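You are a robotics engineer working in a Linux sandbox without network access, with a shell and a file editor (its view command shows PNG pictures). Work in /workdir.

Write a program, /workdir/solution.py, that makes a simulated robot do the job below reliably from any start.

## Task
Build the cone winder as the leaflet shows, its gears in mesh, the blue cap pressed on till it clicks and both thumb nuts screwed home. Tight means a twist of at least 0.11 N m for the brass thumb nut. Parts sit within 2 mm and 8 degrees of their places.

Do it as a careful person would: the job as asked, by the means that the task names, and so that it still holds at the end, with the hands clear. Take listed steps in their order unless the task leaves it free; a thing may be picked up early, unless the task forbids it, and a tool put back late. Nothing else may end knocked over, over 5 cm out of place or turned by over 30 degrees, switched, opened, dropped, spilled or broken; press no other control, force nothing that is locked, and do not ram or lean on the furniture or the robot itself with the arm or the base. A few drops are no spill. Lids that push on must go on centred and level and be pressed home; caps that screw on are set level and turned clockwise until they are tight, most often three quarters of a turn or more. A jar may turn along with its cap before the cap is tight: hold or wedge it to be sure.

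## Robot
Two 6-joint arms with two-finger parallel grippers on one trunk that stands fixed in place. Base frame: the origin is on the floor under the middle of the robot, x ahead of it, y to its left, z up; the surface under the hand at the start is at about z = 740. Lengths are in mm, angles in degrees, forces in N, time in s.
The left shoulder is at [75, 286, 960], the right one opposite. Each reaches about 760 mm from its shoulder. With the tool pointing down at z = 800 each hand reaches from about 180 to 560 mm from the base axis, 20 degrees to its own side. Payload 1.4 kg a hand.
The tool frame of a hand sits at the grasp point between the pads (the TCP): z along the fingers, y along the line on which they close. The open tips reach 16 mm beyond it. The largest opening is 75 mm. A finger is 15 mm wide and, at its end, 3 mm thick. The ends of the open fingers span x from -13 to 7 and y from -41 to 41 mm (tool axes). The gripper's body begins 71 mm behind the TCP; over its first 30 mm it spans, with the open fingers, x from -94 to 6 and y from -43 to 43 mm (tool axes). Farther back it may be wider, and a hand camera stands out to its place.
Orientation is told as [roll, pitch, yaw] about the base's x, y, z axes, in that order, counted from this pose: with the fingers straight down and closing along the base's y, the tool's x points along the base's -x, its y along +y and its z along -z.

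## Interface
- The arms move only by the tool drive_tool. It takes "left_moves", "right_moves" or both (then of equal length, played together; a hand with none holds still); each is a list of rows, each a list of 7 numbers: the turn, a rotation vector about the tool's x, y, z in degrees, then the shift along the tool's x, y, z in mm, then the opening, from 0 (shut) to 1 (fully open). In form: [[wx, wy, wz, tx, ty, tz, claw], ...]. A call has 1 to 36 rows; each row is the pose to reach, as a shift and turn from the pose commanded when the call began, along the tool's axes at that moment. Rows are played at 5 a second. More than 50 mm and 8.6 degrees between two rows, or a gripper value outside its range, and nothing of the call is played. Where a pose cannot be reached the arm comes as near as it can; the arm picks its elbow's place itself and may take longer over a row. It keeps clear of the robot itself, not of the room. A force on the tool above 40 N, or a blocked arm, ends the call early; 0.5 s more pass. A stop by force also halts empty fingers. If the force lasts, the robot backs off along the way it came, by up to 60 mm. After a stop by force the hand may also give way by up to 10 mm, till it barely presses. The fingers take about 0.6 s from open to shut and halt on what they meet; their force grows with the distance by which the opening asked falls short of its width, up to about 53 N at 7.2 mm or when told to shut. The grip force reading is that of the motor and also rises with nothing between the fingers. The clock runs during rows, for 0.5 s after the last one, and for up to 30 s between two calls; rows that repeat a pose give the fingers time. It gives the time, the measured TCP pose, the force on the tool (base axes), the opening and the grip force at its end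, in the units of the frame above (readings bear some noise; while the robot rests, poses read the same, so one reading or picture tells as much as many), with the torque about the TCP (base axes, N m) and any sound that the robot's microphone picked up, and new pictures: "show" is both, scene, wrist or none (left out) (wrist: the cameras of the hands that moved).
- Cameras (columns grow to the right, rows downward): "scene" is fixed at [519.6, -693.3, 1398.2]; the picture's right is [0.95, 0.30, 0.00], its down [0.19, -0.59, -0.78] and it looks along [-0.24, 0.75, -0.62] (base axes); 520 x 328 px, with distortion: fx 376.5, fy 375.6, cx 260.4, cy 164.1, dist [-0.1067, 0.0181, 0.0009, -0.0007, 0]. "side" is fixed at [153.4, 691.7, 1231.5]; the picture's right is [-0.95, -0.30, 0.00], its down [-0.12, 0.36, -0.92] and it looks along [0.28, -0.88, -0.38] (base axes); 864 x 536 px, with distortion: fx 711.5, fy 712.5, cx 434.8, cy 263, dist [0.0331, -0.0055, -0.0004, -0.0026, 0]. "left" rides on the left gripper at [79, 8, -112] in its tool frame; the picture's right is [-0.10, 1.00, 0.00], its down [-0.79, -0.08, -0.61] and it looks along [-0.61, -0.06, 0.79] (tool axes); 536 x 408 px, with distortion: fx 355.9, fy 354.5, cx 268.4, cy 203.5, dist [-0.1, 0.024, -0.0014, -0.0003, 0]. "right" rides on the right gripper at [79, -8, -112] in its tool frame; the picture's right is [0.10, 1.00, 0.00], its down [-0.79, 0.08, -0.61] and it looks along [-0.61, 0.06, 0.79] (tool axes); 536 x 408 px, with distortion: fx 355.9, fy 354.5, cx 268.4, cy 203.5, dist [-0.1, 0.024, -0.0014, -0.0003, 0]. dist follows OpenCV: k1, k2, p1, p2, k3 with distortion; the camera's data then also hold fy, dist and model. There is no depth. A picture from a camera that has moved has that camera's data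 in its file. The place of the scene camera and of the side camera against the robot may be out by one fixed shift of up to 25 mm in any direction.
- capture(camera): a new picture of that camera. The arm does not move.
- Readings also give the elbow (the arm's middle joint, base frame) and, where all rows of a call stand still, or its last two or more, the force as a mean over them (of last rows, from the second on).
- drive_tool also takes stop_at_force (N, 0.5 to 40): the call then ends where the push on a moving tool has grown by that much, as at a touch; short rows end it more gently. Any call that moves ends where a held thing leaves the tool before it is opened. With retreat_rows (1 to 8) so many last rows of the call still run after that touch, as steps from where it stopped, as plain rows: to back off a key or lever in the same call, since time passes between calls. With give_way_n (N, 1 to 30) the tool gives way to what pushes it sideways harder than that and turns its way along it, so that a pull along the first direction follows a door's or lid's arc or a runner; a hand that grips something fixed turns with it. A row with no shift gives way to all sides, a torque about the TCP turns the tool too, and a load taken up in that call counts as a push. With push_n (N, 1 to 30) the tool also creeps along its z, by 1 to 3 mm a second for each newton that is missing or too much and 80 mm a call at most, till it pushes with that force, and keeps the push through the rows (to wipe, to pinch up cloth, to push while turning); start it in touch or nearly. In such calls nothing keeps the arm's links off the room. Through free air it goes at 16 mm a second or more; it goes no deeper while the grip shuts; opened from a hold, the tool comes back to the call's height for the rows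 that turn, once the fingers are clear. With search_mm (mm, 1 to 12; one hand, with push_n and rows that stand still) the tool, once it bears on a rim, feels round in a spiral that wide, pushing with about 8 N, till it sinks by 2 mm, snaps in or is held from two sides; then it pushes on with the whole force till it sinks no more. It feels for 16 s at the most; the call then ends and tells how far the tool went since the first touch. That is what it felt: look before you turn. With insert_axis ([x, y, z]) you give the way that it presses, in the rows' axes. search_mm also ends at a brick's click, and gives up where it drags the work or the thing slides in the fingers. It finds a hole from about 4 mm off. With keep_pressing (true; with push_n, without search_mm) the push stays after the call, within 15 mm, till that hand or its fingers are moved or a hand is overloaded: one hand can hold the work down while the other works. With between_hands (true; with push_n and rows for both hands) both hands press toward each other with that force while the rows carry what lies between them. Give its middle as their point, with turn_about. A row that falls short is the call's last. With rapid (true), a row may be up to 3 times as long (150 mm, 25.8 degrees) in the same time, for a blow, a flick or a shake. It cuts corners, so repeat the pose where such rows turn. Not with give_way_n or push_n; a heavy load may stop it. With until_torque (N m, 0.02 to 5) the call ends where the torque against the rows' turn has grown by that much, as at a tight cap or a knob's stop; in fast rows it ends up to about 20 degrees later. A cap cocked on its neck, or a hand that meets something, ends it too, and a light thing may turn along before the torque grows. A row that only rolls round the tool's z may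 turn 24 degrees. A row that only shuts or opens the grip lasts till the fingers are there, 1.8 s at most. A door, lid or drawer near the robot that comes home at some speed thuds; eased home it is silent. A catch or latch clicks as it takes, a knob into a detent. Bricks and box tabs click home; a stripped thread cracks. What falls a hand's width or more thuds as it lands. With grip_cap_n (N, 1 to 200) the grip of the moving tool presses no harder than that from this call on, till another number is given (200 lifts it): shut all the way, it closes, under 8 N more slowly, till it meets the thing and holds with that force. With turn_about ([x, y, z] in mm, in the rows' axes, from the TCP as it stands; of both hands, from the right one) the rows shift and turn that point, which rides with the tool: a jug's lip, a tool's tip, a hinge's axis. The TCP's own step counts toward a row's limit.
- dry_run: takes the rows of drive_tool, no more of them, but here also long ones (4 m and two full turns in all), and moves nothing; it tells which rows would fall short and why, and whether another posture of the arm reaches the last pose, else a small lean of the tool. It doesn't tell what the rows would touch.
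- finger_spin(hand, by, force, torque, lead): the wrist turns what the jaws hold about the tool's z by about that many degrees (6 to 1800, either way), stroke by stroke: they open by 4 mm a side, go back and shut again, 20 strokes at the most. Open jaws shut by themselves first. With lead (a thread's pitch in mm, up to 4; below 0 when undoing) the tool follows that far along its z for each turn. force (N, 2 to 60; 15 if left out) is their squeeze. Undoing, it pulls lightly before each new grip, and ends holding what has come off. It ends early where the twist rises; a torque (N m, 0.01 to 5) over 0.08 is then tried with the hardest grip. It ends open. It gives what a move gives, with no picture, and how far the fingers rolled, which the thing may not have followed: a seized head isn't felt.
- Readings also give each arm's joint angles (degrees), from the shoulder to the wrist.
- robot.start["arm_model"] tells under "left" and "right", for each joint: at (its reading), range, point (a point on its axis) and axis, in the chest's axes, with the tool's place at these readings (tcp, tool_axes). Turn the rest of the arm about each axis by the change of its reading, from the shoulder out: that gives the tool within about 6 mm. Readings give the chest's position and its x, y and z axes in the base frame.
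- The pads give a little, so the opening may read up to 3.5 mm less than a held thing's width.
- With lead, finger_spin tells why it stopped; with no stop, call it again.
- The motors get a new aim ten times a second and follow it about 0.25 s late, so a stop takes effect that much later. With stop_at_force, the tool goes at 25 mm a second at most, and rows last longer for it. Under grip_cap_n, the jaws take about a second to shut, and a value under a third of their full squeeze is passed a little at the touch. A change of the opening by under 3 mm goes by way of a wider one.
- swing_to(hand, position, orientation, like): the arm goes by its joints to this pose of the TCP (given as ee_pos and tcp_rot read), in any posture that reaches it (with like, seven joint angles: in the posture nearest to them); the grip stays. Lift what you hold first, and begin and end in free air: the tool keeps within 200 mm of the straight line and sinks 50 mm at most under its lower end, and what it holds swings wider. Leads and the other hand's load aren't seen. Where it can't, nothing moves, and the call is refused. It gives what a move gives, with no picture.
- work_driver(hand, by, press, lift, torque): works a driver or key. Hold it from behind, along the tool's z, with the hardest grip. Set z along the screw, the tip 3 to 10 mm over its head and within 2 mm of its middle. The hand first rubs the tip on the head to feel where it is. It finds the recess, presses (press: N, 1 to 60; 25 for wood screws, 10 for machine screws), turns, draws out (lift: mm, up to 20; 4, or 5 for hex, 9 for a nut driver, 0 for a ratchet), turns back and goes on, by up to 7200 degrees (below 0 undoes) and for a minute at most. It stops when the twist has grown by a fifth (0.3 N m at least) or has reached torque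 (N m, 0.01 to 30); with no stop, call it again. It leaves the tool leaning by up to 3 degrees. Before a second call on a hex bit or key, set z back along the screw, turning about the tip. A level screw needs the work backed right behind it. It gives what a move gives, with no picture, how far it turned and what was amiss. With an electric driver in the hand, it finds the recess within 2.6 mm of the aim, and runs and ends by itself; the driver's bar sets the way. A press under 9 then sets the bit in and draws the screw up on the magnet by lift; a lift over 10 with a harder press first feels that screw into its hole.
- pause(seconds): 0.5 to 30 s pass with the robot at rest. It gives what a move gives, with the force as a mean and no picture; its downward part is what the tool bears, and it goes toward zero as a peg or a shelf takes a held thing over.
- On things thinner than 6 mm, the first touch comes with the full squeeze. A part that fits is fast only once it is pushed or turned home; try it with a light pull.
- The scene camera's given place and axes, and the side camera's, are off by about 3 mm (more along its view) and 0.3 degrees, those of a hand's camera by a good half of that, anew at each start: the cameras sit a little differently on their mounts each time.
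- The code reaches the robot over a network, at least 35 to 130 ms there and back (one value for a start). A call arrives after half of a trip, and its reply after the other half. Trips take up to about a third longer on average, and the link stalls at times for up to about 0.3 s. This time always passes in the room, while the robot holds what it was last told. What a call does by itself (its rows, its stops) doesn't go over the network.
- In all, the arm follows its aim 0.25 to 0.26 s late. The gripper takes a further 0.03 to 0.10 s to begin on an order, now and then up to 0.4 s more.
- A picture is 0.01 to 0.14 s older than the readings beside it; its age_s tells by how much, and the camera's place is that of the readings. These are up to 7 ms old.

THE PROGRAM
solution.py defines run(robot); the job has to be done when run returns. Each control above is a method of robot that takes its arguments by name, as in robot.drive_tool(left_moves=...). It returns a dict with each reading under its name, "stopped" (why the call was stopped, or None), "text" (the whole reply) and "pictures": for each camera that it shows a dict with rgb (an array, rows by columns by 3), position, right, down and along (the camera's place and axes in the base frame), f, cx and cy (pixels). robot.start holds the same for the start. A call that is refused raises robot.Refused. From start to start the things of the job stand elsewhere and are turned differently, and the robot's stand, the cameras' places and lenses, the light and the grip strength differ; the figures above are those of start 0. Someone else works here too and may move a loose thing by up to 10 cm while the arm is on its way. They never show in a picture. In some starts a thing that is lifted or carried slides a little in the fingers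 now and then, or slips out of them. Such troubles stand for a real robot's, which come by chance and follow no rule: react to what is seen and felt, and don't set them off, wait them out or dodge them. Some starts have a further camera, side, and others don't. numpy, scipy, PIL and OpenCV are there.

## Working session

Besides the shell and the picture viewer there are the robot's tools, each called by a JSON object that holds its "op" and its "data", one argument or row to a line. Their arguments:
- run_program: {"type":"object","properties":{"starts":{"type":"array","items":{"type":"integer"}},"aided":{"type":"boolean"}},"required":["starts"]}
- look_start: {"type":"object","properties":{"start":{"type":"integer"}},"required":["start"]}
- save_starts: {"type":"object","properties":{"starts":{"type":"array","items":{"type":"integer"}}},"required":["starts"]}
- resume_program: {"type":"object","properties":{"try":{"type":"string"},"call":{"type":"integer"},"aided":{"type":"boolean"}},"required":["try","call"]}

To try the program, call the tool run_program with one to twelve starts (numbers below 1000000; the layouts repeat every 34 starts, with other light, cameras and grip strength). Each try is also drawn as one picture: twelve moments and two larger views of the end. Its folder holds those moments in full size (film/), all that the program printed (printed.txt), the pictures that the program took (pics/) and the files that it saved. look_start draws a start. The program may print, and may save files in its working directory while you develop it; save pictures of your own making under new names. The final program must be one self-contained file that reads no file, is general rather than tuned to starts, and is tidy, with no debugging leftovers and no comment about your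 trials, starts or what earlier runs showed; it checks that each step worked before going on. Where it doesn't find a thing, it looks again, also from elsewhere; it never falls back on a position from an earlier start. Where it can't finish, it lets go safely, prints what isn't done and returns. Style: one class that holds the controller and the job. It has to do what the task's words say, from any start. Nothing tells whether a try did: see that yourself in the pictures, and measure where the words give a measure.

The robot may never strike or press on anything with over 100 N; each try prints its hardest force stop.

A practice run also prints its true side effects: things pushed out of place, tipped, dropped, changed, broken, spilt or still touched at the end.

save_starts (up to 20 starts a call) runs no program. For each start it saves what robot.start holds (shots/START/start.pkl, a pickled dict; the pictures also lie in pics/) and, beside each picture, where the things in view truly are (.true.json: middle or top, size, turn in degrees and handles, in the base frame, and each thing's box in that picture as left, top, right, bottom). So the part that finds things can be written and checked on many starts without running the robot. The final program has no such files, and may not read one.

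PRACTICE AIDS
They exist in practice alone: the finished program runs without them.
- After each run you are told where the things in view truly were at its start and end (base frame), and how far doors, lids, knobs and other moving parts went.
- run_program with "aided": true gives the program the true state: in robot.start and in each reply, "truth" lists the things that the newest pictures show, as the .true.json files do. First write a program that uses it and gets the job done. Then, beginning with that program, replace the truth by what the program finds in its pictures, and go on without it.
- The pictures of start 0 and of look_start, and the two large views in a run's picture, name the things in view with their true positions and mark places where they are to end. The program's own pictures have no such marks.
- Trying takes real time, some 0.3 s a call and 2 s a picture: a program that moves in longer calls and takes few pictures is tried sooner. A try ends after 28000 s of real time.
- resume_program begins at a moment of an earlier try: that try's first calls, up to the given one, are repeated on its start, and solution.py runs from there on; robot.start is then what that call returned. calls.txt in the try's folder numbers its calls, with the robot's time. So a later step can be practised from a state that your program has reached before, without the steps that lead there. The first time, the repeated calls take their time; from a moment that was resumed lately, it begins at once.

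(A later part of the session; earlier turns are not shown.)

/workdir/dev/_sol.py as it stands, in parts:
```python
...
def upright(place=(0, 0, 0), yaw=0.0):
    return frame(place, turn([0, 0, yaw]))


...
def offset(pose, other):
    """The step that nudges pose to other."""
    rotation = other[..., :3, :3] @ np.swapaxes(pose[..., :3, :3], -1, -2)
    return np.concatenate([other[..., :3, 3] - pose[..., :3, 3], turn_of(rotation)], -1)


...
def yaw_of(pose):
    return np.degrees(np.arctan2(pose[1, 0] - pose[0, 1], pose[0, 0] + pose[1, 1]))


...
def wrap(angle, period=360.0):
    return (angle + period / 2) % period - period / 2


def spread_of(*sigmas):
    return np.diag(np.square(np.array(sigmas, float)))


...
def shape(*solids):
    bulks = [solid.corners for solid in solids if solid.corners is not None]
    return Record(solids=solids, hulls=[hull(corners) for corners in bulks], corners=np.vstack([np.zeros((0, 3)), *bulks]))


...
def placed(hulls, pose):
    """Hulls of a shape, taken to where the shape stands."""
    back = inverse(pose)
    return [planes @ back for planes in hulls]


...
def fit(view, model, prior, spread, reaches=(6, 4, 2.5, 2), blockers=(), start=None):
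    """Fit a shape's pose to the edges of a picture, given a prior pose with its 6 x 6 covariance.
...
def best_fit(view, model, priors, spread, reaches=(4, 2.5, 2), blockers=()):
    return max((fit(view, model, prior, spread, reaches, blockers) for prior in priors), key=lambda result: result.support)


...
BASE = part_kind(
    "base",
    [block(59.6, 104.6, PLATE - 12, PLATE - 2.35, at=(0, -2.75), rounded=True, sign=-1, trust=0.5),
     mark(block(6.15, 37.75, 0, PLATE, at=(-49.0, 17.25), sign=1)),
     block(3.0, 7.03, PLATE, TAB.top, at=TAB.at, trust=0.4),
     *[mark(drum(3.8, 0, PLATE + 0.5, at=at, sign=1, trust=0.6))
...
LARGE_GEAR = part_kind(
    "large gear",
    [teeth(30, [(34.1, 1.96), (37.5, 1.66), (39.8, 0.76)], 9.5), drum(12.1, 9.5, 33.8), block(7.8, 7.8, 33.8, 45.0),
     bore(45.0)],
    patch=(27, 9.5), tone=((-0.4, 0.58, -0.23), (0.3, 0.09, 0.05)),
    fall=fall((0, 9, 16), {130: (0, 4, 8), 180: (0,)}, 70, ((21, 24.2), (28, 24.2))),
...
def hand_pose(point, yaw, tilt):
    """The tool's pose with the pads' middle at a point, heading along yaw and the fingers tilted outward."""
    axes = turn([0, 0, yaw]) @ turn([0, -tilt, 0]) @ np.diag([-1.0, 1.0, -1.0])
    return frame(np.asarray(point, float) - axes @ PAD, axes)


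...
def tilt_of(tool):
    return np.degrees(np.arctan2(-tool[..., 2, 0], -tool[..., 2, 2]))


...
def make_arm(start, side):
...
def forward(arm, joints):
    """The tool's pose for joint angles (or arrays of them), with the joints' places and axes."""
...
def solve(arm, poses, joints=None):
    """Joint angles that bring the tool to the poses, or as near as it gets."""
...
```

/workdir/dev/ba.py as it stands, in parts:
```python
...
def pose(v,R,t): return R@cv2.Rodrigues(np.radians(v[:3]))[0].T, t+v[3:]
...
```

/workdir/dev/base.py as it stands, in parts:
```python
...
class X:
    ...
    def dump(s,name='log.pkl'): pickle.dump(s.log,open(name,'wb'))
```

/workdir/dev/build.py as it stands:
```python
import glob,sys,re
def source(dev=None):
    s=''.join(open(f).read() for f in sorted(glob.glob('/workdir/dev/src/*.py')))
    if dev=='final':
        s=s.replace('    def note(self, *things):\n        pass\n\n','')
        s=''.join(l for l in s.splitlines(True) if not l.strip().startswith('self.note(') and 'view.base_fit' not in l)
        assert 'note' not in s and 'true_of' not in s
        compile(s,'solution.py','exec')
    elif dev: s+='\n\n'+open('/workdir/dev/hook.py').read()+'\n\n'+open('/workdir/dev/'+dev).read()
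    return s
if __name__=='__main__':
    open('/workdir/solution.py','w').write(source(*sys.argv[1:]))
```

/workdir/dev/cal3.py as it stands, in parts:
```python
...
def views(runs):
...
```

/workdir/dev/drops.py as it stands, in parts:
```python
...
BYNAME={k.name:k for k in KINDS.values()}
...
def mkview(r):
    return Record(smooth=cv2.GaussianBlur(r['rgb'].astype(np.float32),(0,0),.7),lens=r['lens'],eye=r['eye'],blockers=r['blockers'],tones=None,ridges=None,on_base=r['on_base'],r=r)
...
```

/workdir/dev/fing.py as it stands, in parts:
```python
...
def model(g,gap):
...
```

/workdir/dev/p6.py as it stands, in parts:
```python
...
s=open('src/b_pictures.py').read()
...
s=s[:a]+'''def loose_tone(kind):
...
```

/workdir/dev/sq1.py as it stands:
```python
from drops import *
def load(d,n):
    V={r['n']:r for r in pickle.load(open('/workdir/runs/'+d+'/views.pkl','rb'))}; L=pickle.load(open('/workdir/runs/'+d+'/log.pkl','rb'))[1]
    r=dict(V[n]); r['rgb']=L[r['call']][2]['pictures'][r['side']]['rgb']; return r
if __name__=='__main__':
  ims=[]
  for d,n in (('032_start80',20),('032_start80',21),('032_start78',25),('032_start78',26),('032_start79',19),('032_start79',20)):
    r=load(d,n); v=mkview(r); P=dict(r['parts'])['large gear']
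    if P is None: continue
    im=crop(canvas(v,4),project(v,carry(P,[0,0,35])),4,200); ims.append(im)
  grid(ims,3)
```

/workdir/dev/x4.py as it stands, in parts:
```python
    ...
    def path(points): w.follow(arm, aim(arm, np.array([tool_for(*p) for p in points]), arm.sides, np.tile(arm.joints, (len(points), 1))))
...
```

View /workdir/view/t.png

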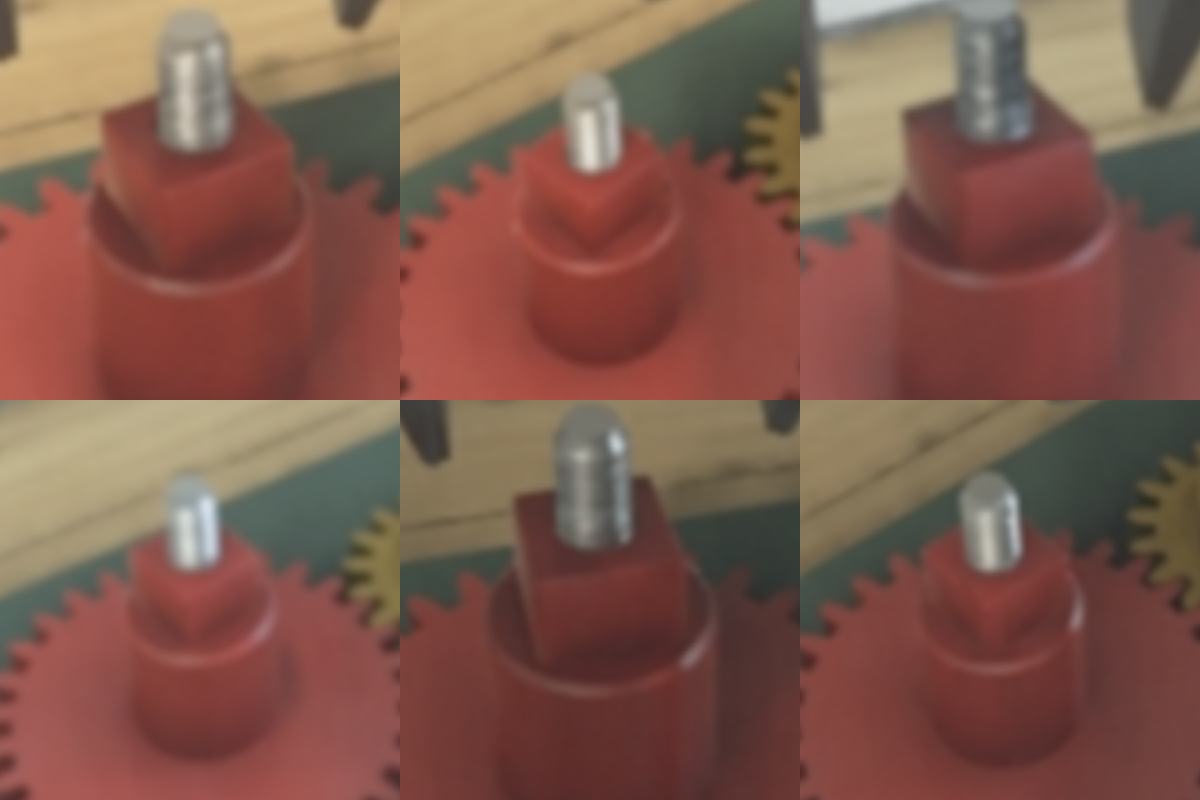

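```bash
cd /workdir/dev; cat > sq2.py <<'EOF'
from sq1 import *
import sys
cases=[]
for d in sorted(glob.glob('/workdir/runs/0[23]*')):
    try: lines=open(d+'/log.txt').read().split('\n')
    except OSError: continue
    n=None; got=[]
    for l in lines:
        m=re.search(r'  look (\d+)',l)
        if m: n=int(m.group(1))
        m=re.search(r'\] (seated large gear|seated small gear|square) (0\.\d+).* T[-\d,]+ y(-?\d+) t0 f756',l)
        if m and float(m.group(2))>.4: got.append((m.group(1),n,int(m.group(3)),'large' if 'large' in l or ',779 ' in l else 'small'))
    if not got or not os.path.exists(d+'/views.pkl'): continue
    try:
        V={r['n']:r for r in pickle.load(open(d+'/views.pkl','rb'))}; L=pickle.load(open(d+'/log.pkl','rb'))[1]
    except Exception as e: continue
    for what,n,yaw,g in got:
        r=dict(V[n]); r['rgb']=L[r['call']][2]['pictures'][r['side']]['rgb']; cases.append((d.split('/')[-1],what,yaw,g,r))
pickle.dump(cases,open('sq.pkl','wb')); print(len(cases))
EOF
export OMP_NUM_THREADS=1 OPENBLAS_NUM_THREADS=1; time python sq2.py
cat > sq3.py <<'EOF'
from sq1 import *
cases=pickle.load(open('sq.pkl','rb'))
for d,what,yaw,g,r in cases:
    if g!='large': continue
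    gear=LARGE_GEAR; v=mkview(r); P=dict(r['parts'])[gear.name]
    bl=[h for nm,p in r['parts'] if p is not None and nm!=gear.name for h in placed(BYNAME[nm].model.hulls,p)]+placed(BASE.model.hulls,r['base'])
    best=best_fit(v,gear.model,[P@upright(yaw=y) for y in gear.yaws],spread_of(0.7,0.7,1,0.3,0.3,3),blockers=bl)
    rim,_,square=gear.model.solids[:3]
    poses=[best.pose@upright(yaw=12*t) for t in range(15)]
    F=[fit(v,shape(square),p,spread_of(.5,.5,.5,.1,.1,.3),(2,2),bl) for p in poses]
    e=np.array([wrap(yaw_of(p)-yaw,90) for p in poses]); s=np.array([f.support for f in F]); k=np.argmin(abs(e)); o=np.argsort(e)
    print(d,what[:6],'t%2d'%tilt_of(r['tool']),'err %.1f'%e[k],'margin %.3f'%(s[k]-np.delete(s,k).max()),s[o][5:10])
EOF
python sq3.py
```

```text
180
023_start36 seated t41 err -0.5 margin 0.005 [0.44 0.48 0.49 0.42 0.41]
023_start36 square t30 err -0.5 margin 0.030 [0.29 0.37 0.42 0.39 0.34]
023_start39 seated t19 err 0.4 margin 0.115 [0.19 0.38 0.49 0.38 0.24]
023_start39 square t16 err 0.4 margin 0.043 [0.18 0.26 0.37 0.33 0.25]
023_start40 seated t15 err 0.5 margin 0.045 [0.27 0.43 0.48 0.4  0.24]
023_start40 square t16 err 0.5 margin 0.089 [0.18 0.27 0.48 0.39 0.22]
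023_start41 seated t14 err 0.2 margin 0.112 [0.23 0.26 0.47 0.35 0.27]
023_start41 square t15 err 0.2 margin 0.036 [0.14 0.22 0.36 0.32 0.21]
023_start42 seated t14 err 0.4 margin 0.071 [0.24 0.34 0.45 0.38 0.25]
023_start42 square t14 err 0.3 margin 0.062 [0.24 0.35 0.41 0.34 0.25]
023_start44 seated t37 err 0.4 margin 0.188 [0.22 0.35 0.54 0.28 0.22]
023_start44 square t25 err 0.4 margin 0.047 [0.26 0.34 0.44 0.39 0.33]
023_start45 seated t24 err 0.5 margin 0.142 [0.23 0.36 0.53 0.38 0.22]
023_start45 square t25 err 0.5 margin 0.063 [0.18 0.27 0.42 0.36 0.27]
023_start46 seated t24 err -0.4 margin 0.151 [0.22 0.35 0.56 0.41 0.3 ]
023_start46 square t23 err -0.4 margin 0.135 [0.24 0.37 0.54 0.41 0.28]
023_start47 seated t14 err -0.3 margin 0.101 [0.21 0.34 0.45 0.35 0.23]
023_start47 square t17 err -0.2 margin 0.025 [0.17 0.27 0.37 0.34 0.25]
023_start48 seated t15 err 0.6 margin 0.099 [0.2  0.31 0.42 0.32 0.23]
023_start48 square t17 err 0.6 margin 0.047 [0.16 0.21 0.37 0.32 0.25]
023_start49 seated t25 err -0.1 margin 0.121 [0.18 0.39 0.52 0.36 0.17]
023_start49 square t19 err -0.0 margin -0.010 [0.2  0.3  0.28 0.29 0.2 ]
026_start50 seated t20 err 0.1 margin 0.096 [0.21 0.32 0.48 0.38 0.22]
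026_start50 square t19 err -0.0 margin 0.059 [0.23 0.28 0.37 0.31 0.24]
026_start51 seated t16 err 0.2 margin 0.161 [0.23 0.38 0.58 0.42 0.21]
026_start51 square t14 err 0.2 margin 0.130 [0.2  0.27 0.43 0.3  0.2 ]
026_start52 seated t14 err 0.5 margin 0.120 [0.2  0.42 0.54 0.38 0.25]
026_start52 square t14 err 0.4 margin 0.066 [0.27 0.33 0.4  0.3  0.23]
026_start53 seated t30 err 0.2 margin 0.043 [0.25 0.38 0.42 0.37 0.34]
026_start53 square t25 err 0.1 margin 0.028 [0.32 0.43 0.47 0.44 0.33]
026_start54 seated t14 err -0.4 margin 0.092 [0.14 0.21 0.38 0.29 0.19]
026_start54 square t14 err -0.4 margin 0.042 [0.14 0.13 0.21 0.15 0.17]
026_start55 seated t15 err 0.0 margin 0.074 [0.21 0.32 0.49 0.41 0.26]
026_start55 square t15 err -0.0 margin 0.009 [0.23 0.31 0.32 0.24 0.2 ]
026_start56 seated t19 err 0.2 margin 0.143 [0.2  0.3  0.53 0.39 0.23]
026_start56 square t15 err 0.0 margin 0.095 [0.22 0.25 0.4  0.31 0.23]
026_start57 seated t25 err -0.3 margin 0.068 [0.15 0.29 0.48 0.41 0.27]
026_start57 square t20 err -0.3 margin 0.121 [0.17 0.24 0.44 0.32 0.25]
026_start58 seated t30 err 0.2 margin 0.124 [0.19 0.36 0.5  0.38 0.21]
026_start58 square t25 err 0.0 margin 0.041 [0.27 0.35 0.42 0.38 0.29]
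026_start60 seated t20 err 0.5 margin 0.151 [0.17 0.32 0.48 0.27 0.17]
026_start60 square t19 err 0.4 margin 0.061 [0.16 0.2  0.29 0.23 0.19]
026_start61 seated t14 err -0.3 margin 0.043 [0.24 0.37 0.42 0.34 0.24]
026_start61 square t15 err -0.3 margin 0.024 [0.2  0.23 0.26 0.19 0.19]
027_start53 seated t30 err 0.2 margin 0.041 [0.23 0.38 0.45 0.4  0.32]
027_start53 square t25 err 0.1 margin 0.018 [0.34 0.42 0.48 0.46 0.36]
027_start58 seated t31 err -0.1 margin 0.062 [0.2  0.38 0.44 0.31 0.2 ]
027_start58 square t25 err -0.2 margin 0.022 [0.29 0.37 0.4  0.34 0.27]
029_start63 seated t29 err -0.1 margin 0.127 [0.2  0.36 0.55 0.42 0.34]
029_start63 square t24 err -0.2 margin 0.024 [0.21 0.35 0.37 0.3  0.3 ]
029_start65 seated t20 err 0.6 margin 0.160 [0.21 0.35 0.52 0.36 0.18]
029_start65 square t15 err 0.6 margin 0.063 [0.19 0.26 0.33 0.27 0.18]
029_start67 seated t14 err 0.3 margin 0.155 [0.2  0.35 0.51 0.36 0.22]
029_start67 square t14 err 0.4 margin 0.063 [0.2  0.27 0.33 0.26 0.23]
029_start68 seated t14 err 0.4 margin 0.189 [0.18 0.33 0.52 0.31 0.19]
029_start68 square t15 err 0.4 margin 0.079 [0.21 0.26 0.34 0.24 0.19]
029_start69 seated t15 err 0.5 margin 0.103 [0.24 0.32 0.51 0.41 0.23]
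029_start69 square t14 err 0.5 margin 0.041 [0.17 0.22 0.26 0.19 0.17]
029_start70 seated t41 err 0.4 margin 0.056 [0.31 0.4  0.46 0.32 0.29]
029_start70 square t35 err 0.5 margin 0.081 [0.25 0.37 0.45 0.37 0.34]
029_start71 seated t14 err -0.1 margin 0.138 [0.17 0.28 0.49 0.35 0.18]
029_start71 square t14 err -0.1 margin 0.020 [0.22 0.28 0.3  0.24 0.23]
029_start74 seated t15 err 0.1 margin 0.103 [0.16 0.3  0.49 0.38 0.2 ]
029_start74 square t14 err 0.0 margin 0.071 [0.2  0.21 0.29 0.21 0.17]
031_start76 seated t14 err 0.0 margin 0.105 [0.21 0.34 0.51 0.4  0.32]
031_start76 square t14 err 0.0 margin 0.040 [0.23 0.34 0.38 0.34 0.24]
032_start78 seated t29 err 0.3 margin 0.113 [0.15 0.32 0.45 0.33 0.26]
032_start78 square t25 err 0.4 margin -0.022 [0.2  0.25 0.25 0.27 0.22]
032_start79 seated t24 err -0.4 margin 0.121 [0.17 0.33 0.48 0.36 0.23]
032_start79 square t19 err -0.4 margin 0.012 [0.19 0.27 0.28 0.27 0.21]
032_start80 seated t24 err 0.1 margin 0.051 [0.19 0.27 0.42 0.36 0.28]
032_start80 square t20 err 0.0 margin -0.045 [0.25 0.32 0.28 0.26 0.24]
032_start81 seated t14 err 0.5 margin 0.166 [0.23 0.39 0.55 0.39 0.21]
032_start81 square t14 err 0.5 margin 0.112 [0.24 0.27 0.39 0.27 0.23]
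032_start82 seated t15 err 0.2 margin 0.203 [0.18 0.28 0.5  0.3  0.24]
032_start82 square t15 err 0.2 margin 0.025 [0.22 0.29 0.32 0.26 0.23]
032_start83 seated t26 err 0.3 margin 0.201 [0.22 0.33 0.56 0.36 0.19]
032_start83 square t20 err 0.3 margin 0.042 [0.21 0.3  0.36 0.32 0.18]
032_start84 seated t19 err -0.0 margin 0.132 [0.21 0.36 0.57 0.44 0.3 ]
032_start84 square t19 err -0.1 margin 0.066 [0.23 0.31 0.37 0.29 0.27]
032_start85 seated t15 err -0.4 margin 0.129 [0.17 0.3  0.53 0.4  0.22]
032_start85 square t14 err -0.4 margin 0.095 [0.27 0.26 0.4  0.31 0.22]
032_start86 seated t14 err 0.4 margin 0.097 [0.24 0.4  0.49 0.4  0.26]
032_start86 square t14 err 0.5 margin 0.055 [0.23 0.3  0.36 0.28 0.21]
032_start87 seated t31 err 0.4 margin 0.084 [0.24 0.38 0.49 0.41 0.33]
032_start87 square t25 err 0.4 margin 0.008 [0.23 0.33 0.38 0.38 0.3 ]
032_start88 seated t15 err 0.2 margin 0.149 [0.19 0.26 0.47 0.32 0.24]
032_start88 square t14 err 0.1 margin 0.088 [0.21 0.2  0.33 0.24 0.16]
032_start89 seated t14 err 0.0 margin 0.116 [0.21 0.35 0.53 0.41 0.26]
032_start89 square t15 err 0.0 margin 0.050 [0.24 0.28 0.33 0.25 0.17]
real	0m10.316s
user	0m2.502s
sys	0m1.815s
```

```bash
cd /workdir/dev; cat > ck1.py <<'EOF'
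import pickle,glob,re
for d in sorted(glob.glob('/workdir/runs/032_*')):
    V=pickle.load(open(d+'/views.pkl','rb')); step={}; cur=None
    for l in open(d+'/log.txt'):
        m=re.search(r'STEP (.*)',l)
        if m: cur=m.group(1)
        m=re.search(r'  look (\d+)',l)
        if m: step[int(m.group(1))]=cur
    out=[]; last=None
    for r in V:
        t=[t for t in r['truth'] if t['name'].startswith('crank') and t['centre'][2]>800 and t['foot_top_z'][0]<795]
        if t:
            k=(step[r['n']].split()[-1] if step[r['n']][:3]!='nut' else 'n.'+step[r['n']].split()[-1],round(t[0]['yaw']),round(t[0]['tilt']))
            if last is None or k[1:]!=last[1:]: out.append('%d:%s %d t%d'%(r['n'],*k))
            last=k
    print(d[-2:],' | '.join(out))
EOF
python ck1.py; grep -n "STEP yarn" -A45 ../runs/032_start85/log.txt | cut -c1-190
```

```text
78 41:crank -88 t6 | 85:n.crank -87 t6 | 87:n.crank -86 t6 | 88:n.crank -85 t5 | 89:n.crank -84 t4 | 90:n.crank -83 t3 | 91:n.crank -83 t2 | 92:n.crank -85 t2
79 26:crank -90 t6 | 64:n.crank -90 t5 | 65:n.crank -91 t4 | 66:n.crank -91 t2
80 43:crank -86 t6 | 81:n.crank -86 t5 | 82:n.crank -87 t4 | 83:n.crank -85 t3 | 84:n.crank -86 t2
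81 29:crank -90 t6 | 67:n.crank -89 t5 | 68:n.crank -89 t4 | 69:n.crank -89 t2 | 70:n.crank -90 t2
82 28:crank -91 t6 | 66:n.crank -91 t5 | 67:n.crank -92 t3 | 68:n.crank -92 t2
83 34:crank -91 t6 | 77:n.crank -89 t5 | 78:n.crank -88 t4 | 79:n.crank -81 t3 | 80:n.crank -82 t2
84 36:crank -90 t6 | 74:n.crank -90 t5 | 75:n.crank -89 t4 | 76:n.crank -90 t2
85 32:crank -92 t6 | 70:n.crank -92 t5 | 71:n.crank -92 t4 | 72:n.crank -92 t3 | 73:n.crank -92 t2
86 
87 28:crank -91 t6 | 67:n.crank -90 t5 | 68:n.crank -90 t4 | 69:n.crank -89 t3 | 70:n.crank -91 t2
88 28:crank -89 t6 | 66:n.crank -89 t5 | 67:n.crank -88 t3 | 68:n.crank -86 t2
89 29:crank -90 t6 | 67:n.crank -90 t5 | 68:n.crank -91 t4 | 69:n.crank -91 t2
266:[435 773/1568] STEP yarn guide
267-[435 773/1570] plan yarn guide right 0.00 -85.91 -82.00 2.10
268-[438 784/1583]   look 100 r [ 522.6 -261.3  875.8] h-85.2 t0.0 base False 0.00 0 [0. 0. 0. 0. 0. 0.] sd [1.  0.8 1. ]
269-[438 784/1583] located yarn guide 0.64 [ 0.5 -0.6  2.1 -0.   0.   0.1] T517,-259,787 y-94 t0 f740
270-[442 789/1588]   look 101 r [ 520.1 -263.6  798.3] h-86.0 t-0.1 base False 0.00 0 [0. 0. 0. 0. 0. 0.] sd [0.9 0.8 1. ]
271-[442 789/1588] at grip 0.62 [-0.1  0.5  0.6 -0.1 -0.4  0.2]
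272-[445 791/1592]   look 102 r [ 518.8 -263.7  812.2] h-86.0 t-0.5 base False 0.00 0 [0. 0. 0. 0. 0. 0.] sd [0.9 0.8 1. ]
273-[445 791/1592] held 9.80 0.62 49.82 [ 0.2 -0.7  0.2 -0.5 -0.4  0.3] T516,-259,801 y-94 t1 f754
274-[447 793/1597]   look 103 r [ 423.  -119.6  841.7] h-82.2 t-0.9 base True 0.74 35 [ 1.6  0.1  0.4  0.  -0.1 -0. ] sd [0.2 0.2 0.4]
275-[447 793/1597] held 9.80 0.53 43.11 [-0.   0.3  0.1  0.6  0.   1.7] T420,-116,830 y-90 t0 f783
276-[450 797/1604]   hole 0 0 [-1.   0.2] [-0.9  0.4] -2.03
277-[451 798/1606]   lowered to 37.00 [-1.8 -1.1 -3.6 -0.2  0.6 -0.1] [-0.9, -0.2, -2.4] 9.80
278-[455 803/1613]   hole 1 0 [0.9 2.2] [1.7 0.4] -1.96
279-[456 804/1615]   lowered to 37.00 [-1.5 -0.6 -2.1 -0.1  0.5 -0.1] [-0.1, -1.3, -2.5] 9.80
280-[457 804/1617]   look 104 r [ 425.9 -117.   832.6] h-84.3 t-0.3 base True 0.68 30 [-0.7  0.8 -0.5  0.   0.   0. ] sd [0.2 0.2 0.3]
281-[457 804/1617] held 9.80 0.49 39.58 [-0.2  0.   0.1  0.1  0.1  0.1] T423,-114,820 y-92 t1 f773
282-[460 808/1623]   hole 2 0 [-0.8  1.7] [ 0.  -0.1] 8.70
283-[461 810/1625]   lowered to 11.70 [-0.5  1.6  3.9  0.5  0.1  0.1] [-0.6, -0.4, 4.7] 9.80
284-[462 811/1626]   lowered to 5.70 [-0.5  1.7  9.6  0.5  0.1  0.1] [0.1, -1.1, 7.8] 9.80
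285-[463 812/1628]   lowered to -1.30 [-0.6  1.6 16.3  0.5  0.1  0. ] [-0.4, 0.0, 11.2] 9.80
286-[464 813/1630]   lowered to 13.70 [-0.6  1.7  2.1  0.5  0.1 -0. ] [-1.6, -0.7, 3.3] 9.80
287-[467 817/1635]   look 105 r [ 425.8 -116.4  875.3] h-84.2 t-0.5 base True 0.76 29 [-0.4  0.7 -0.1  0.1  0.1  0. ] sd [0.2 0.2 0.4]
288-[467 817/1635] seated yarn guide 0.55 44.71 [-0.3  1.5  5.7 -0.2  0.3 -1.8] T423,-113,801 y-92 t0 f754
289-[467 817/1635] TROUBLE the yarn guide doesn't sit on its seat
290-[469 819/1640] plan yarn guide right 30.00 80.17 82.00 2.62
291-[471 828/1650]   look 106 r [ 410.9 -189.1  896.3] h80.3 t30.2 base True 0.78 73 [ 0.2 -1.5 -1.2 -0.1  0.1 -0.1] sd [0.1 0.3 0.3]
292-[471 828/1650] located yarn guide 0.40 [  1.9  13.3 -19.3   0.    0.1  -2. ] T423,-113,801 y-92 t0 f754
293-[471 828/1652] plan yarn guide right 40.00 78.14 82.00 5.25
294-[473 832/1657]   look 107 r [ 400.4 -224.   877. ] h78.1 t39.4 base True 0.68 59 [-0.5 -0.5 -0.5 -0.1  0.   0.1] sd [0.2 0.4 0.3]
295-[473 832/1658] located yarn guide 0.38 [ 0.2 -0.3  0.4 -0.  -0.   3.4] T423,-113,801 y-92 t0 f754
296-[477 837/1665]   look 108 r [ 425.6 -110.3  796.6] h81.3 t39.7 base True 0.54 57 [-1.5  0.7  0.8  0.1  0.1  0.1] sd [0.1 0.3 0.2]
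297-[477 837/1665] at grip 0.30 [-1.4  2.7  2.2  0.3 -0.1  0.2]
298-[480 840/1670]   look 109 r [ 423.9 -112.3  813.4] h81.3 t39.6 base True 0.60 45 [ 0.7 -0.1  0.1 -0.  -0.1 -0.1] sd [0.1 0.3 0.2]
299-[480 840/1671] held 9.60 0.17 17.44 [-1.1 -0.6  0.2 -0.7  0.7  2.5] T422,-114,817 y-92 t1 f771
300-[480 840/1672]   wider 0.37 42.85 [-1.6 -7.4 10.7  2.4 -0.3  0.5]
301-[480 840/1672] TROUBLE the yarn guide slid in the fingers
302-[480 840/1676] set down [ 376.9 -119.4  740. ] 37.27 0.10 81.28 2.10
303-[482 848/1688]   look 110 r [ 375.8 -120.4  809.8] h81.2 t37.3 base True 0.64 60 [-0.9  0.4  0.1 -0.  -0.   0.1] sd [0.2 0.3 0.2]
304-[482 848/1688] held 9.60 0.56 65.29 [-0.3 -3.   1.2 -3.7  0.7 -0.3] T373,-123,814 y-92 t3 f767
305-[483 850/1692]   lowered to -4.98 [-0.6 -0.6  2.9 -0.1  0.  -0.2] [0.0, 0.1, 4.4] 9.60
306-[485 854/1698] plan yarn guide right 25.00 90.72 90.00 2.87
307-[488 858/1703]   look 111 r [ 376.  -183.2  874.6] h90.6 t25.1 base True 0.71 59 [ 0.9 -0.4 -0.  -0.  -0.  -0.1] sd [0.2 0.3 0.3]
308-[488 858/1703] located yarn guide 0.74 [-1.6 -4.5  0.5  0.  -0.2 -2.5] T373,-121,787 y-91 t0 f740
309-[492 863/1709]   look 112 r [ 373.7 -128.4  799.1] h88.1 t24.8 base False 0.49 30 [-1.   0.5  0.6  0.  -0.   0. ] sd [0.3 0.4 0.3]
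310-[492 863/1709] at grip 0.79 [ 0.8  2.   1.4  0.2 -0.   0.1]
311-[495 866/1714]   look 113 r [ 373.9 -128.8  817. ] h88.1 t24.6 base True 0.60 52 [-0.9  0.9  0.3  0.   0.   0.1] sd [0.2 0.3 0.2]
```

```bash
cd /workdir/dev; grep -n "STEP crank" -A32 ../runs/032_start86/log.txt | cut -c1-230; cat t6.py; cat t9.py | head -30
```

```text
70:[103 187/467] STEP crank
71-[106 191/474]   look 28 l [450.3  31.5 871.7] h-33.3 t14.8 base True 0.74 132 [-1.3 -1.  -0.8 -0.   0.1 -0.1] sd [0.1 0.1 0.2]
72-[106 191/474] square 0.70 89.49 T465,26,779 y-91 t0 f756
73-[106 191/476] plan crank left 5.00 -66.00 -65.54 1.73
74-[108 195/485]   look 29 l [254.  140.3 833.8] h-65.9 t5.0 base True 0.58 18 [ 0.5 -0.   1.7 -0.1 -0.2  0. ] sd [0.8 0.5 0.6]
75-[108 195/486] located crank 0.52 [   0.    -3.6    0.6    0.    -0.1 -179.4] T247,115,766 y-92 t0 f740
76-[108 195/486] located thumb nut 0.58 [-0.7 -4.9 -0.2  0.  -0.  -0. ] T366,38,747 y-100 t0 f740;307,11,747 y-63 t0 f740
77-[108 195/488] plan crank left 5.00 -90.00 89.88 93.37
78-[110 199/498]   look 30 l [251.3  75.7 837.3] h-89.7 t5.3 base True 0.65 55 [ 0.6 -0.2  0.5  0.1 -0.  -0. ] sd [0.5 0.9 0.6]
79-[110 199/498] located crank 0.47 [  0.1  -1.1  -0.7  -0.    0.  177.8] T247,115,766 y-92 t0 f740
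80-[110 199/498] located blue cap 0.84 [-1.  -4.8  0.3  0.   0.   0. ] T301,83,747 y-80 t0 f740
81-[110 199/498] located thumb nut 0.53 [-0.1 -5.9 -0.1  0.  -0.   0. ] T366,38,747 y-100 t0 f740;307,11,747 y-63 t0 f740
82-[110 199/498] located thumb nut 0.58 [ 0.1 -0.9 -0.  -0.  -0.  -0. ] T366,38,747 y-100 t0 f740;307,11,747 y-63 t0 f740
83-[110 199/500] plan crank left 5.00 -66.00 -63.93 1.74
84-[112 203/507]   look 31 l [254.3 137.7 833.3] h-66.3 t4.9 base True 0.74 22 [-1.1 -2.7  0.7 -0.1 -0.  -0.2] sd [0.6 0.4 0.5]
85-[112 203/507] located crank 0.51 [   0.6    3.5    0.5    0.    -0.  -177.8] T247,115,766 y-92 t0 f740
86-[112 203/507] located thumb nut 0.58 [ 1.6  3.9 -0.2 -0.   0.  -0. ] T366,38,747 y-100 t0 f740;307,11,747 y-63 t0 f740
87-[112 203/509] plan crank left 5.00 -90.00 89.83 82.35
88-[114 207/516]   look 32 l [251.3  77.5 835.2] h-90.0 t5.1 base True 0.66 55 [ 0.6  0.   0.6  0.  -0.1 -0. ] sd [0.4 0.9 0.6]
89-[114 207/517] located crank 0.50 [ -0.7  -1.9   0.7  -0.    0.1 179.6] T247,115,766 y-92 t0 f740
90-[114 207/517] located blue cap 0.85 [0.2 1.1 0.1 0.  0.  0. ] T301,83,747 y-80 t0 f740
91-[114 207/517] located thumb nut 0.51 [-1.5 -2.7  0.2 -0.  -0.  -0. ] T366,38,747 y-100 t0 f740;307,11,747 y-63 t0 f740
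92-[114 207/517] TROUBLE the crank isn't where it was
93-[116 211/524] plan crank left 5.00 -66.00 -65.77 1.75
94-[117 216/532]   ROBOT ['left hand out of reach, approached as far as the arm can: row 13 (row 13: joint 6 at its end (1 is at the shou']
95-[117 216/532] TROUBLE the left hand didn't get where it was sent
96-[119 218/537] plan crank left 5.00 -66.00 -65.77 1.75
97-[120 221/540]   ROBOT ['left hand out of reach, approached as far as the arm can: row 2 (row 2: joint 6 at its end (1 is at the should']
98-[120 221/540] TROUBLE the left hand didn't get where it was sent
99-[122 223/546] plan crank left 5.00 -66.00 -65.77 1.75
100-[123 226/550]   ROBOT ['left hand out of reach, approached as far as the arm can: row 2 (row 2: joint 6 at its end (1 is at the should']
101-[123 226/550] TROUBLE the left hand didn't get where it was sent
102-[125 228/556] plan crank left 5.00 -66.00 -65.77 1.75
from lib import *
import sys
L=pickle.load(open('/workdir/runs/%s/log.pkl'%sys.argv[1],'rb'))[1]; h=sys.argv[2]
for i in range(int(sys.argv[3])-1,int(sys.argv[4])):
    n,kw,r=L[i]
    if 'time' in r: print(i+1,n,len(kw.get(h+'_moves',[])),r['time'],r[h+'_ee_pos'],r[h+'_tcp_rot'],r[h+'_joint angles'],r[h+'_force'],[l for l in r['text'].split('\n') if not l.startswith(('time', 'left_', 'right_', 'chest', 'left joints', 'right joints', 'truth'))])
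from drops import *
import _sol,sys,time
from multiprocessing import Pool
sys.modules['solution']=_sol
class Stop(Exception): pass
class W(WinderBuilder):
    def __init__(s,p):
        s.__dict__.update(pickle.load(open(p,'rb'))); s.out=[]
        for q,k in zip(s.parts,_sol.KINDS): q.kind=k; q.tried=[]
    def note(s,*a):
        if a[0]=='set down': s.goal=sys._getframe(1).f_locals['goal']; s.out.append('(%d,%d) l%.0f h%.0f c%.0f'%(*(a[1]-s.base[:3,3])[:2],*a[3:])); raise Stop
    def true_of(s,k): return ''
C=pickle.load(open('drops.pkl','rb'))
def job(i):
    c=C[i]; kind=BYNAME[c['kind']]; r=c['views'][1]; T=centre_in(c,r)
    if T is None: return
    w=W(glob.glob('/workdir/runs/02[89]_start%d/ck_survey.pkl'%c['s'])[0])
    for q,(n,p) in zip(w.parts,r['parts']): q.pose=p
    part=[q for q in w.parts if q.kind is kind and q.pose is None][-1]
    cache='/tmp/fall%d.pkl'%i
    if not os.path.exists(cache):
        v=mkview(r); F=search_fallen(v,kind,[(T[:2],(35,35),l) for l in (TABLE,TABLE+PLATE)],known_scene(v,w.standing())); pickle.dump((F[0].pose,F[0].level) if F else None,open(cache,'wb'))
    got=pickle.load(open(cache,'rb'))
    if got is None: return
    part.pose=got[0]; t=time.time()
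    s='%d %s lean %.0f/%d at %s:'%(i,kind.name,lean_of(part.pose),c['tilt'],(part.pose[:2,3]-w.base[:2,3]).round())
    for n in range(4):
        p=w.plan_righting(part); arm=p.arm
        s+=' %s t%.0f h%.0f z%.0f b%.0f c%.0f'%(arm.side[0],p.tilt,p.first,p.grip.at[2],p.grip.below,p.cost)
        if p.cost>100: return s+' STUCK'
```

```bash
cd /workdir/dev; export OMP_NUM_THREADS=1 OPENBLAS_NUM_THREADS=1; python t6.py 032_start86 left 112 121 | cut -c1-250; cat > w1.py <<'EOF'
from lib import *
st,L=pickle.load(open('/workdir/runs/032_start86/log.pkl','rb'))
for i in (114,115,116):
    rows=np.array(L[i][1]['left_moves']); print(i+1,len(rows)); print(rows[:14].round(1))
arm=make_arm(st,'left'); print(arm.limits, arm.points)
EOF
python w1.py
```

```text
113 drive_tool 5 207.4 [246.8, 80.3, 834.1] [-0.4, -5.1, -91.8] [53.1, 16.3, 0.0, 120.0, 40.0, 86.5, -38.6] [-1.1, 2.0, 0.3] []
115 drive_tool 1 209.2 [247.5, 79.1, 834.5] [-0.6, -4.9, -91.8] [53.1, 16.7, 0.0, 119.4, 40.5, 86.5, -38.6] [-1.7, 1.0, 0.0] []
116 drive_tool 5 210.7 [247.8, 78.4, 874.6] [-0.7, -5.0, -92.0] [53.0, 12.7, 0.0, 114.3, 49.6, 86.3, -38.8] [1.1, 0.8, -0.8] []
117 drive_tool 36 216.2 [295.0, 57.2, 867.4] [4.7, -1.0, -168.6] [51.0, 11.8, 0.0, 118.0, 46.4, 86.9, -117.4] [1.4, -1.1, 0.2] ['left hand out of reach, approached as far as the arm can: row 13 (row 13: joint 6 at its end (1 is at the shoulder); shor
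118 drive_tool 1 217.2 [294.9, 57.1, 867.4] [4.7, -0.9, -168.6] [51.1, 11.8, 0.0, 118.0, 46.5, 87.0, -117.4] [-1.6, 0.0, -0.6] []
119 drive_tool 2 218.2 [294.9, 57.0, 867.4] [4.7, -0.9, -168.6] [51.1, 11.8, 0.0, 118.0, 46.5, 87.0, -117.4] [0.3, -0.6, -0.3] []
120 drive_tool 36 221.3 [294.7, 55.5, 867.5] [4.9, -0.8, -169.0] [51.3, 11.8, 0.0, 118.1, 46.1, 87.1, -117.5] [1.6, -0.1, -1.4] ['left hand out of reach, approached as far as the arm can: row 2 (row 2: joint 6 at its end (1 is at the shoulder); short
121 drive_tool 1 222.2 [294.9, 55.6, 867.4] [4.8, -0.7, -169.0] [51.3, 11.8, 0.0, 118.1, 46.1, 87.2, -117.6] [0.7, -1.3, 0.3] []
115 1
[[ 0.   0.   0.  -0.   0.   0.   0.5]]
116 5
[[ -0.7  -0.9   0.1  -4.4   1.9 -16.3   0.5]
 [ -0.7  -0.9   0.1  -5.2   1.6 -26.3   0.5]
 [ -0.7  -0.9   0.1  -5.9   1.4 -36.2   0.5]
 [ -0.7  -0.9   0.1  -6.4   1.2 -42.8   0.5]
 [ -0.7  -0.9   0.1  -6.6   1.2 -46.1   0.5]]
117 36
[[ -0.1   0.2  -0.4   0.2   0.    0.1   0.4]
 [ -0.    0.4   6.6   4.5   5.4   3.3   0.4]
 [ -0.1   0.4  13.1   6.1  11.7   5.    0.4]
 [ -0.2   0.5  19.8   6.1  17.2   5.7   0.4]
 [ -0.2   0.6  26.5   5.4  22.5   6.4   0.4]
 [ -0.2   0.6  33.2   4.3  27.6   7.    0.4]
 [ -0.2   0.7  40.    2.6  32.3   7.7   0.4]
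 [ -0.3   0.8  46.7   0.5  36.6   8.3   0.4]
 [ -0.3   0.8  53.4  -2.   40.5   8.9   0.4]
 [ -0.3   0.9  60.1  -4.9  43.8   9.6   0.4]
 [ -0.3   1.   66.8  -8.   46.7  10.3   0.4]
 [ -0.3   1.1  73.5 -11.4  48.9  10.9   0.4]
 [ -0.2   1.2  80.3 -15.1  50.6  11.6   0.4]
 [ -0.2   1.3  87.  -18.8  51.6  12.3   0.4]]
[[-148.  173.]
 [ -88.  118.]
 [   2.  175.]
 [ -88.   88.]
 [   2.  178.]
 [-118.  118.]] [[ 60.  300.  -40.9]
 [ 75.2 287.    0. ]
 [110.4 256.8 259.9]
 [299.6  94.4 297.9]
 [330.   68.4 224.1]
 [300.2  94.1 188.6]]
```

```bash
cd /workdir/dev; export OMP_NUM_THREADS=1 OPENBLAS_NUM_THREADS=1; cat > w2.py <<'EOF'
from lib import *
import time
st,L=pickle.load(open('/workdir/runs/032_start86/log.pkl','rb'))
rng=np.random.default_rng(0)
for side in ('left','right'):
    arm=make_arm(st,side); print(side,arm.axes.round(2).tolist(),arm.zero, arm.limits.tolist())
    P=np.array([hand_pose((rng.uniform(220,600),rng.uniform(-300,300),rng.uniform(745,950)),rng.uniform(-126,126),rng.uniform(-30,45)) for _ in range(3000)])
    t=time.time(); J=solve(arm,P); t=time.time()-t
    ok=lambda J:(np.abs(offset(forward(arm,J)[0],P)).max(-1)<.5)&(J>arm.limits[:,0]).all(-1)&(J<arm.limits[:,1]).all(-1)
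    place=P[:,:2,3]-arm.points[0,:2]; b=np.degrees(np.arctan2(place[:,1],place[:,0])); roll=wrap(b-np.degrees(np.arctan2(-P[:,0,1],P[:,1,1])))
    s=-arm.outward
    t2=time.time(); K=solve(arm,P,np.stack(np.broadcast_arrays(s*b,35.,90.,35.,90.,s*roll),-1)); t2=time.time()-t2
    print(ok(J).sum(),ok(K).sum(),(ok(J)&~ok(K)).sum(),(ok(K)&~ok(J)).sum(),t,t2, (np.abs(J-K).max(-1)[ok(J)&ok(K)]>1).sum())
EOF
python w2.py
```

```text
left [[0.0, 0.0, -1.0], [0.65, 0.76, 0.0], [0.65, 0.76, 0.0], [0.65, 0.76, 0.0], [0.76, -0.65, 0.01], [-0.01, 0.0, 1.0]] [40.62 10.12 84.98 84.58 90.24 40.4 ] [[-148.0, 173.0], [-88.0, 118.0], [2.0, 175.0], [-88.0, 88.0], [2.0, 178.0], [-118.0, 118.0]]
1079 1350 0 271 0.13874316215515137 0.13926029205322266 0
right [[0.0, 0.0, 1.0], [-0.48, 0.88, 0.0], [-0.48, 0.88, 0.0], [-0.48, 0.88, 0.0], [-0.88, -0.48, -0.0], [-0.0, 0.01, -1.0]] [28.74 11.96 82.75 85.11 89.64 28.45] [[-148.0, 173.0], [-88.0, 118.0], [2.0, 175.0], [-88.0, 88.0], [2.0, 178.0], [-118.0, 118.0]]
1294 1294 0 0 0.14236998558044434 0.14149951934814453 0
```

```bash
cd /workdir/dev; grep -n "STEP nut over the cone" -A200 ../runs/032_start78/log.txt | grep -E "nut |turning|ROBOT|TROUBLE" | cut -c1-170 | tail -24; echo; grep -n "STEP nut over the cone" -A200 ../runs/032_start81/log.txt | grep -E "  nut |turning|ROBOT|TROUBLE" | cut -c1-170 | tail -14; echo; for s in 79 83 84; do grep -E "  nut |turning|ROBOT|TROUBLE" ../runs/032_start$s/log.txt | cut -c1-170 | tail -8; done
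```

```text
304-[490 776/1601]   nut 0.60 [0.5 0.2 5.6] T565,26,810 y-114 t0 f803;565,-73,876 y-107 t0 f869
306-[495 787/1618]   nut 0.60 [0.8 0.1 4.5] T565,26,810 y-114 t0 f803;565,-73,876 y118 t0 f868
308-[500 798/1633]   nut 0.33 [-0.3 -0.   4.5] T565,26,810 y-114 t0 f803;565,-73,875 y-17 t0 f868
310-[505 810/1650]   nut 0.32 [-0.3 -0.   4.4] T565,26,810 y-114 t0 f803;565,-73,875 y-151 t0 f867
312-[510 822/1665]   nut 0.56 [0.6 0.  3.2] T565,26,810 y-114 t0 f803;565,-73,874 y73 t0 f867
314-[515 833/1683]   nut 0.64 [0.8 0.1 3.4] T565,26,810 y-114 t0 f803;565,-73,874 y-60 t0 f866
316-[520 844/1698]   nut 0.34 [0.4 0.1 3.8] T565,26,810 y-114 t0 f803;565,-73,873 y164 t0 f866
318-[525 856/1713]   nut 0.31 [-0.1  0.   4. ] T565,26,810 y-114 t0 f803;565,-73,873 y29 t0 f866
320-[530 867/1730]   nut 0.26 [0.2 0.1 4.4] T565,26,810 y-114 t0 f803;565,-73,873 y-107 t0 f865
322-[535 878/1749]   nut 0.26 [ 0.3 -0.   3.2] T565,26,810 y-114 t0 f803;565,-73,872 y117 t0 f865
324-[540 890/1765]   nut 0.27 [0.4 0.1 3.4] T565,26,810 y-114 t0 f803;565,-73,872 y-16 t0 f864
326-[545 901/1783]   nut 0.33 [0.8 0.1 2.4] T565,26,810 y-114 t0 f803;565,-73,871 y-149 t0 f864
328-[550 912/1800]   nut 0.31 [0.7 0.1 3.4] T565,26,810 y-114 t0 f803;565,-73,871 y77 t0 f863
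330-[555 924/1817]   nut 0.24 [ 0.  -0.   3.6] T565,26,810 y-114 t0 f803;565,-73,870 y-56 t0 f863
331-[557 928/1823]   ROBOT ['stopped in row 9 (right hand): the held thing left the tool; the commanded pose is now the measured one']
332-[557 928/1823] TROUBLE the right hand was held up
333-[559 930/1827] turning right 45.00 90.00 -42.00 90.00
335-[562 936/1834]   nut 0.30 [0.3 0.  2.4] T565,26,810 y-114 t0 f803;565,-73,870 y-83 t0 f863
336-[564 940/1841]   ROBOT ['stopped in row 10 (right hand): the held thing left the tool; the commanded pose is now the measured one']
337-[564 940/1841] TROUBLE the right hand was held up
338-[566 942/1845] turning right 45.00 90.00 -42.00 90.00
340-[570 949/1853]   nut 0.23 [-0.   0.   2.7] T565,26,810 y-114 t0 f803;565,-73,870 y-94 t0 f863
341-[571 950/1855]   ROBOT ['stopped in row 1 (right hand): the held thing left the tool; the commanded pose is now the measured one']
342-[571 950/1855] TROUBLE the right hand was held up

236-[386 711/1443]   nut 0.64 [ 0.5 -0.4  0.6] T465,-72,872 y70 t0 f864;465,26,810 y-68 t0 f803
238-[391 722/1459]   nut 0.62 [ 0.6 -0.2  0.3] T465,-72,871 y-66 t0 f864;465,26,810 y-68 t0 f803
240-[396 733/1476]   nut 0.62 [ 0.7 -0.3 -0.1] T465,-72,871 y159 t0 f863;465,26,810 y-68 t0 f803
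242-[401 745/1491]   nut 0.63 [ 0.7 -0.3 -0.6] T465,-72,870 y24 t0 f863;465,26,810 y-68 t0 f803
243-[403 751/1501]   ROBOT ['stopped in row 17 (right hand): the torque grew by the amount asked; the commanded pose is now the measured on']
245-[406 756/1508]   nut 0.61 [ 0.7 -0.3 -1. ] T465,-72,870 y-81 t0 f863;465,26,810 y-68 t0 f803
246-[408 760/1514]   ROBOT ['stopped in row 8 (right hand): the held thing left the tool; the commanded pose is now the measured one']
247-[408 760/1514] TROUBLE the right hand was held up
248-[410 762/1518] turning right 10.00 96.00 -42.00 96.00
250-[413 768/1524]   nut 0.63 [ 0.6 -0.3 -0.7] T465,-72,870 y-81 t0 f863;465,26,810 y-68 t0 f803
251-[415 771/1529]   ROBOT ['stopped in row 6 (right hand): the torque grew by the amount asked; the commanded pose is now the measured one']
253-[418 774/1533]   nut 0.62 [ 0.6 -0.3 -0.5] T465,-72,870 y-81 t0 f863;465,26,810 y-68 t0 f803
254-[420 777/1538]   ROBOT ['stopped in row 5 (right hand): the torque grew by the amount asked; the commanded pose is now the measured one']
256-[423 779/1542]   nut 0.64 [ 0.6 -0.2 -0.5] T465,-72,870 y-81 t0 f863;465,26,810 y-68 t0 f803

[373 702/1416]   nut 0.67 [ 0.2 -0.2  1.4] T465,-24,810 y-43 t0 f803;465,-122,872 y-101 t0 f864
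[378 713/1432]   nut 0.63 [ 0.2 -0.1  0.9] T465,-24,810 y-43 t0 f803;465,-122,871 y125 t0 f864
[383 725/1449]   nut 0.64 [ 0.3 -0.2  0.5] T465,-24,810 y-43 t0 f803;465,-122,871 y-10 t0 f863
[388 736/1466]   nut 0.67 [ 0.4 -0.2 -0.3] T465,-24,810 y-43 t0 f803;465,-122,870 y-144 t0 f863
[390 740/1472]   ROBOT ['stopped in row 4 (right hand): the torque grew by the amount asked; the commanded pose is now the measured one']
[393 742/1476]   nut 0.64 [ 0.2 -0.  -0.2] T465,-24,810 y-43 t0 f803;465,-122,870 y-156 t0 f863
[395 745/1480]   ROBOT ['stopped in row 4 (right hand): the torque grew by the amount asked; the commanded pose is now the measured one']
[398 747/1484]   nut 0.64 [ 0.3 -0.1 -0.2] T465,-24,810 y-43 t0 f803;465,-122,870 y-156 t0 f863
[427 763/1504]   nut 0.68 [ 0.8 -0.3  1.2] T515,-73,872 y24 t0 f864;515,26,810 y-51 t0 f803
[432 775/1520]   nut 0.69 [ 0.8 -0.3  0.7] T515,-73,871 y-112 t0 f864;515,26,810 y-51 t0 f803
[437 786/1537]   nut 0.72 [ 0.8 -0.3  0.3] T515,-73,871 y114 t0 f864;515,26,810 y-51 t0 f803
[442 798/1552]   nut 0.74 [ 0.8 -0.2  0.1] T515,-73,871 y-21 t0 f863;515,26,810 y-51 t0 f803
[444 804/1562]   ROBOT ['stopped in row 18 (right hand): the torque grew by the amount asked; the commanded pose is now the measured on']
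[447 810/1569]   nut 0.71 [ 0.8 -0.2 -0.6] T515,-73,870 y-148 t0 f863;515,26,810 y-51 t0 f803
[449 812/1573]   ROBOT ['stopped in row 2 (right hand): the torque grew by the amount asked; the commanded pose is now the measured one']
[452 814/1577]   nut 0.43 [ 0.3 -0.1 -2.3] T515,-73,870 y-149 t0 f863;515,26,810 y-51 t0 f803
[430 768/1566]   nut 0.67 [0.6 0.  0.6] T465,-122,872 y-122 t0 f864;465,-24,810 y-98 t0 f803
[435 779/1583]   nut 0.66 [ 0.6 -0.   0.3] T465,-122,871 y104 t0 f864;465,-24,810 y-98 t0 f803
[440 790/1601]   nut 0.65 [ 0.5 -0.1 -0.5] T465,-122,871 y-32 t0 f863;465,-24,810 y-98 t0 f803
[445 801/1619]   nut 0.69 [ 0.7 -0.1 -0.8] T465,-122,870 y-166 t0 f863;465,-24,810 y-98 t0 f803
[447 803/1623]   ROBOT ['stopped in row 3 (right hand): the torque grew by the amount asked; the commanded pose is now the measured one']
[450 805/1626]   nut 0.65 [ 0.4  0.1 -0.4] T465,-122,870 y-166 t0 f863;465,-24,810 y-98 t0 f803
[452 808/1631]   ROBOT ['stopped in row 3 (right hand): the torque grew by the amount asked; the commanded pose is now the measured one']
[455 809/1635]   nut 0.66 [ 0.5  0.2 -0.1] T465,-122,870 y-166 t0 f863;465,-24,810 y-98 t0 f803
```

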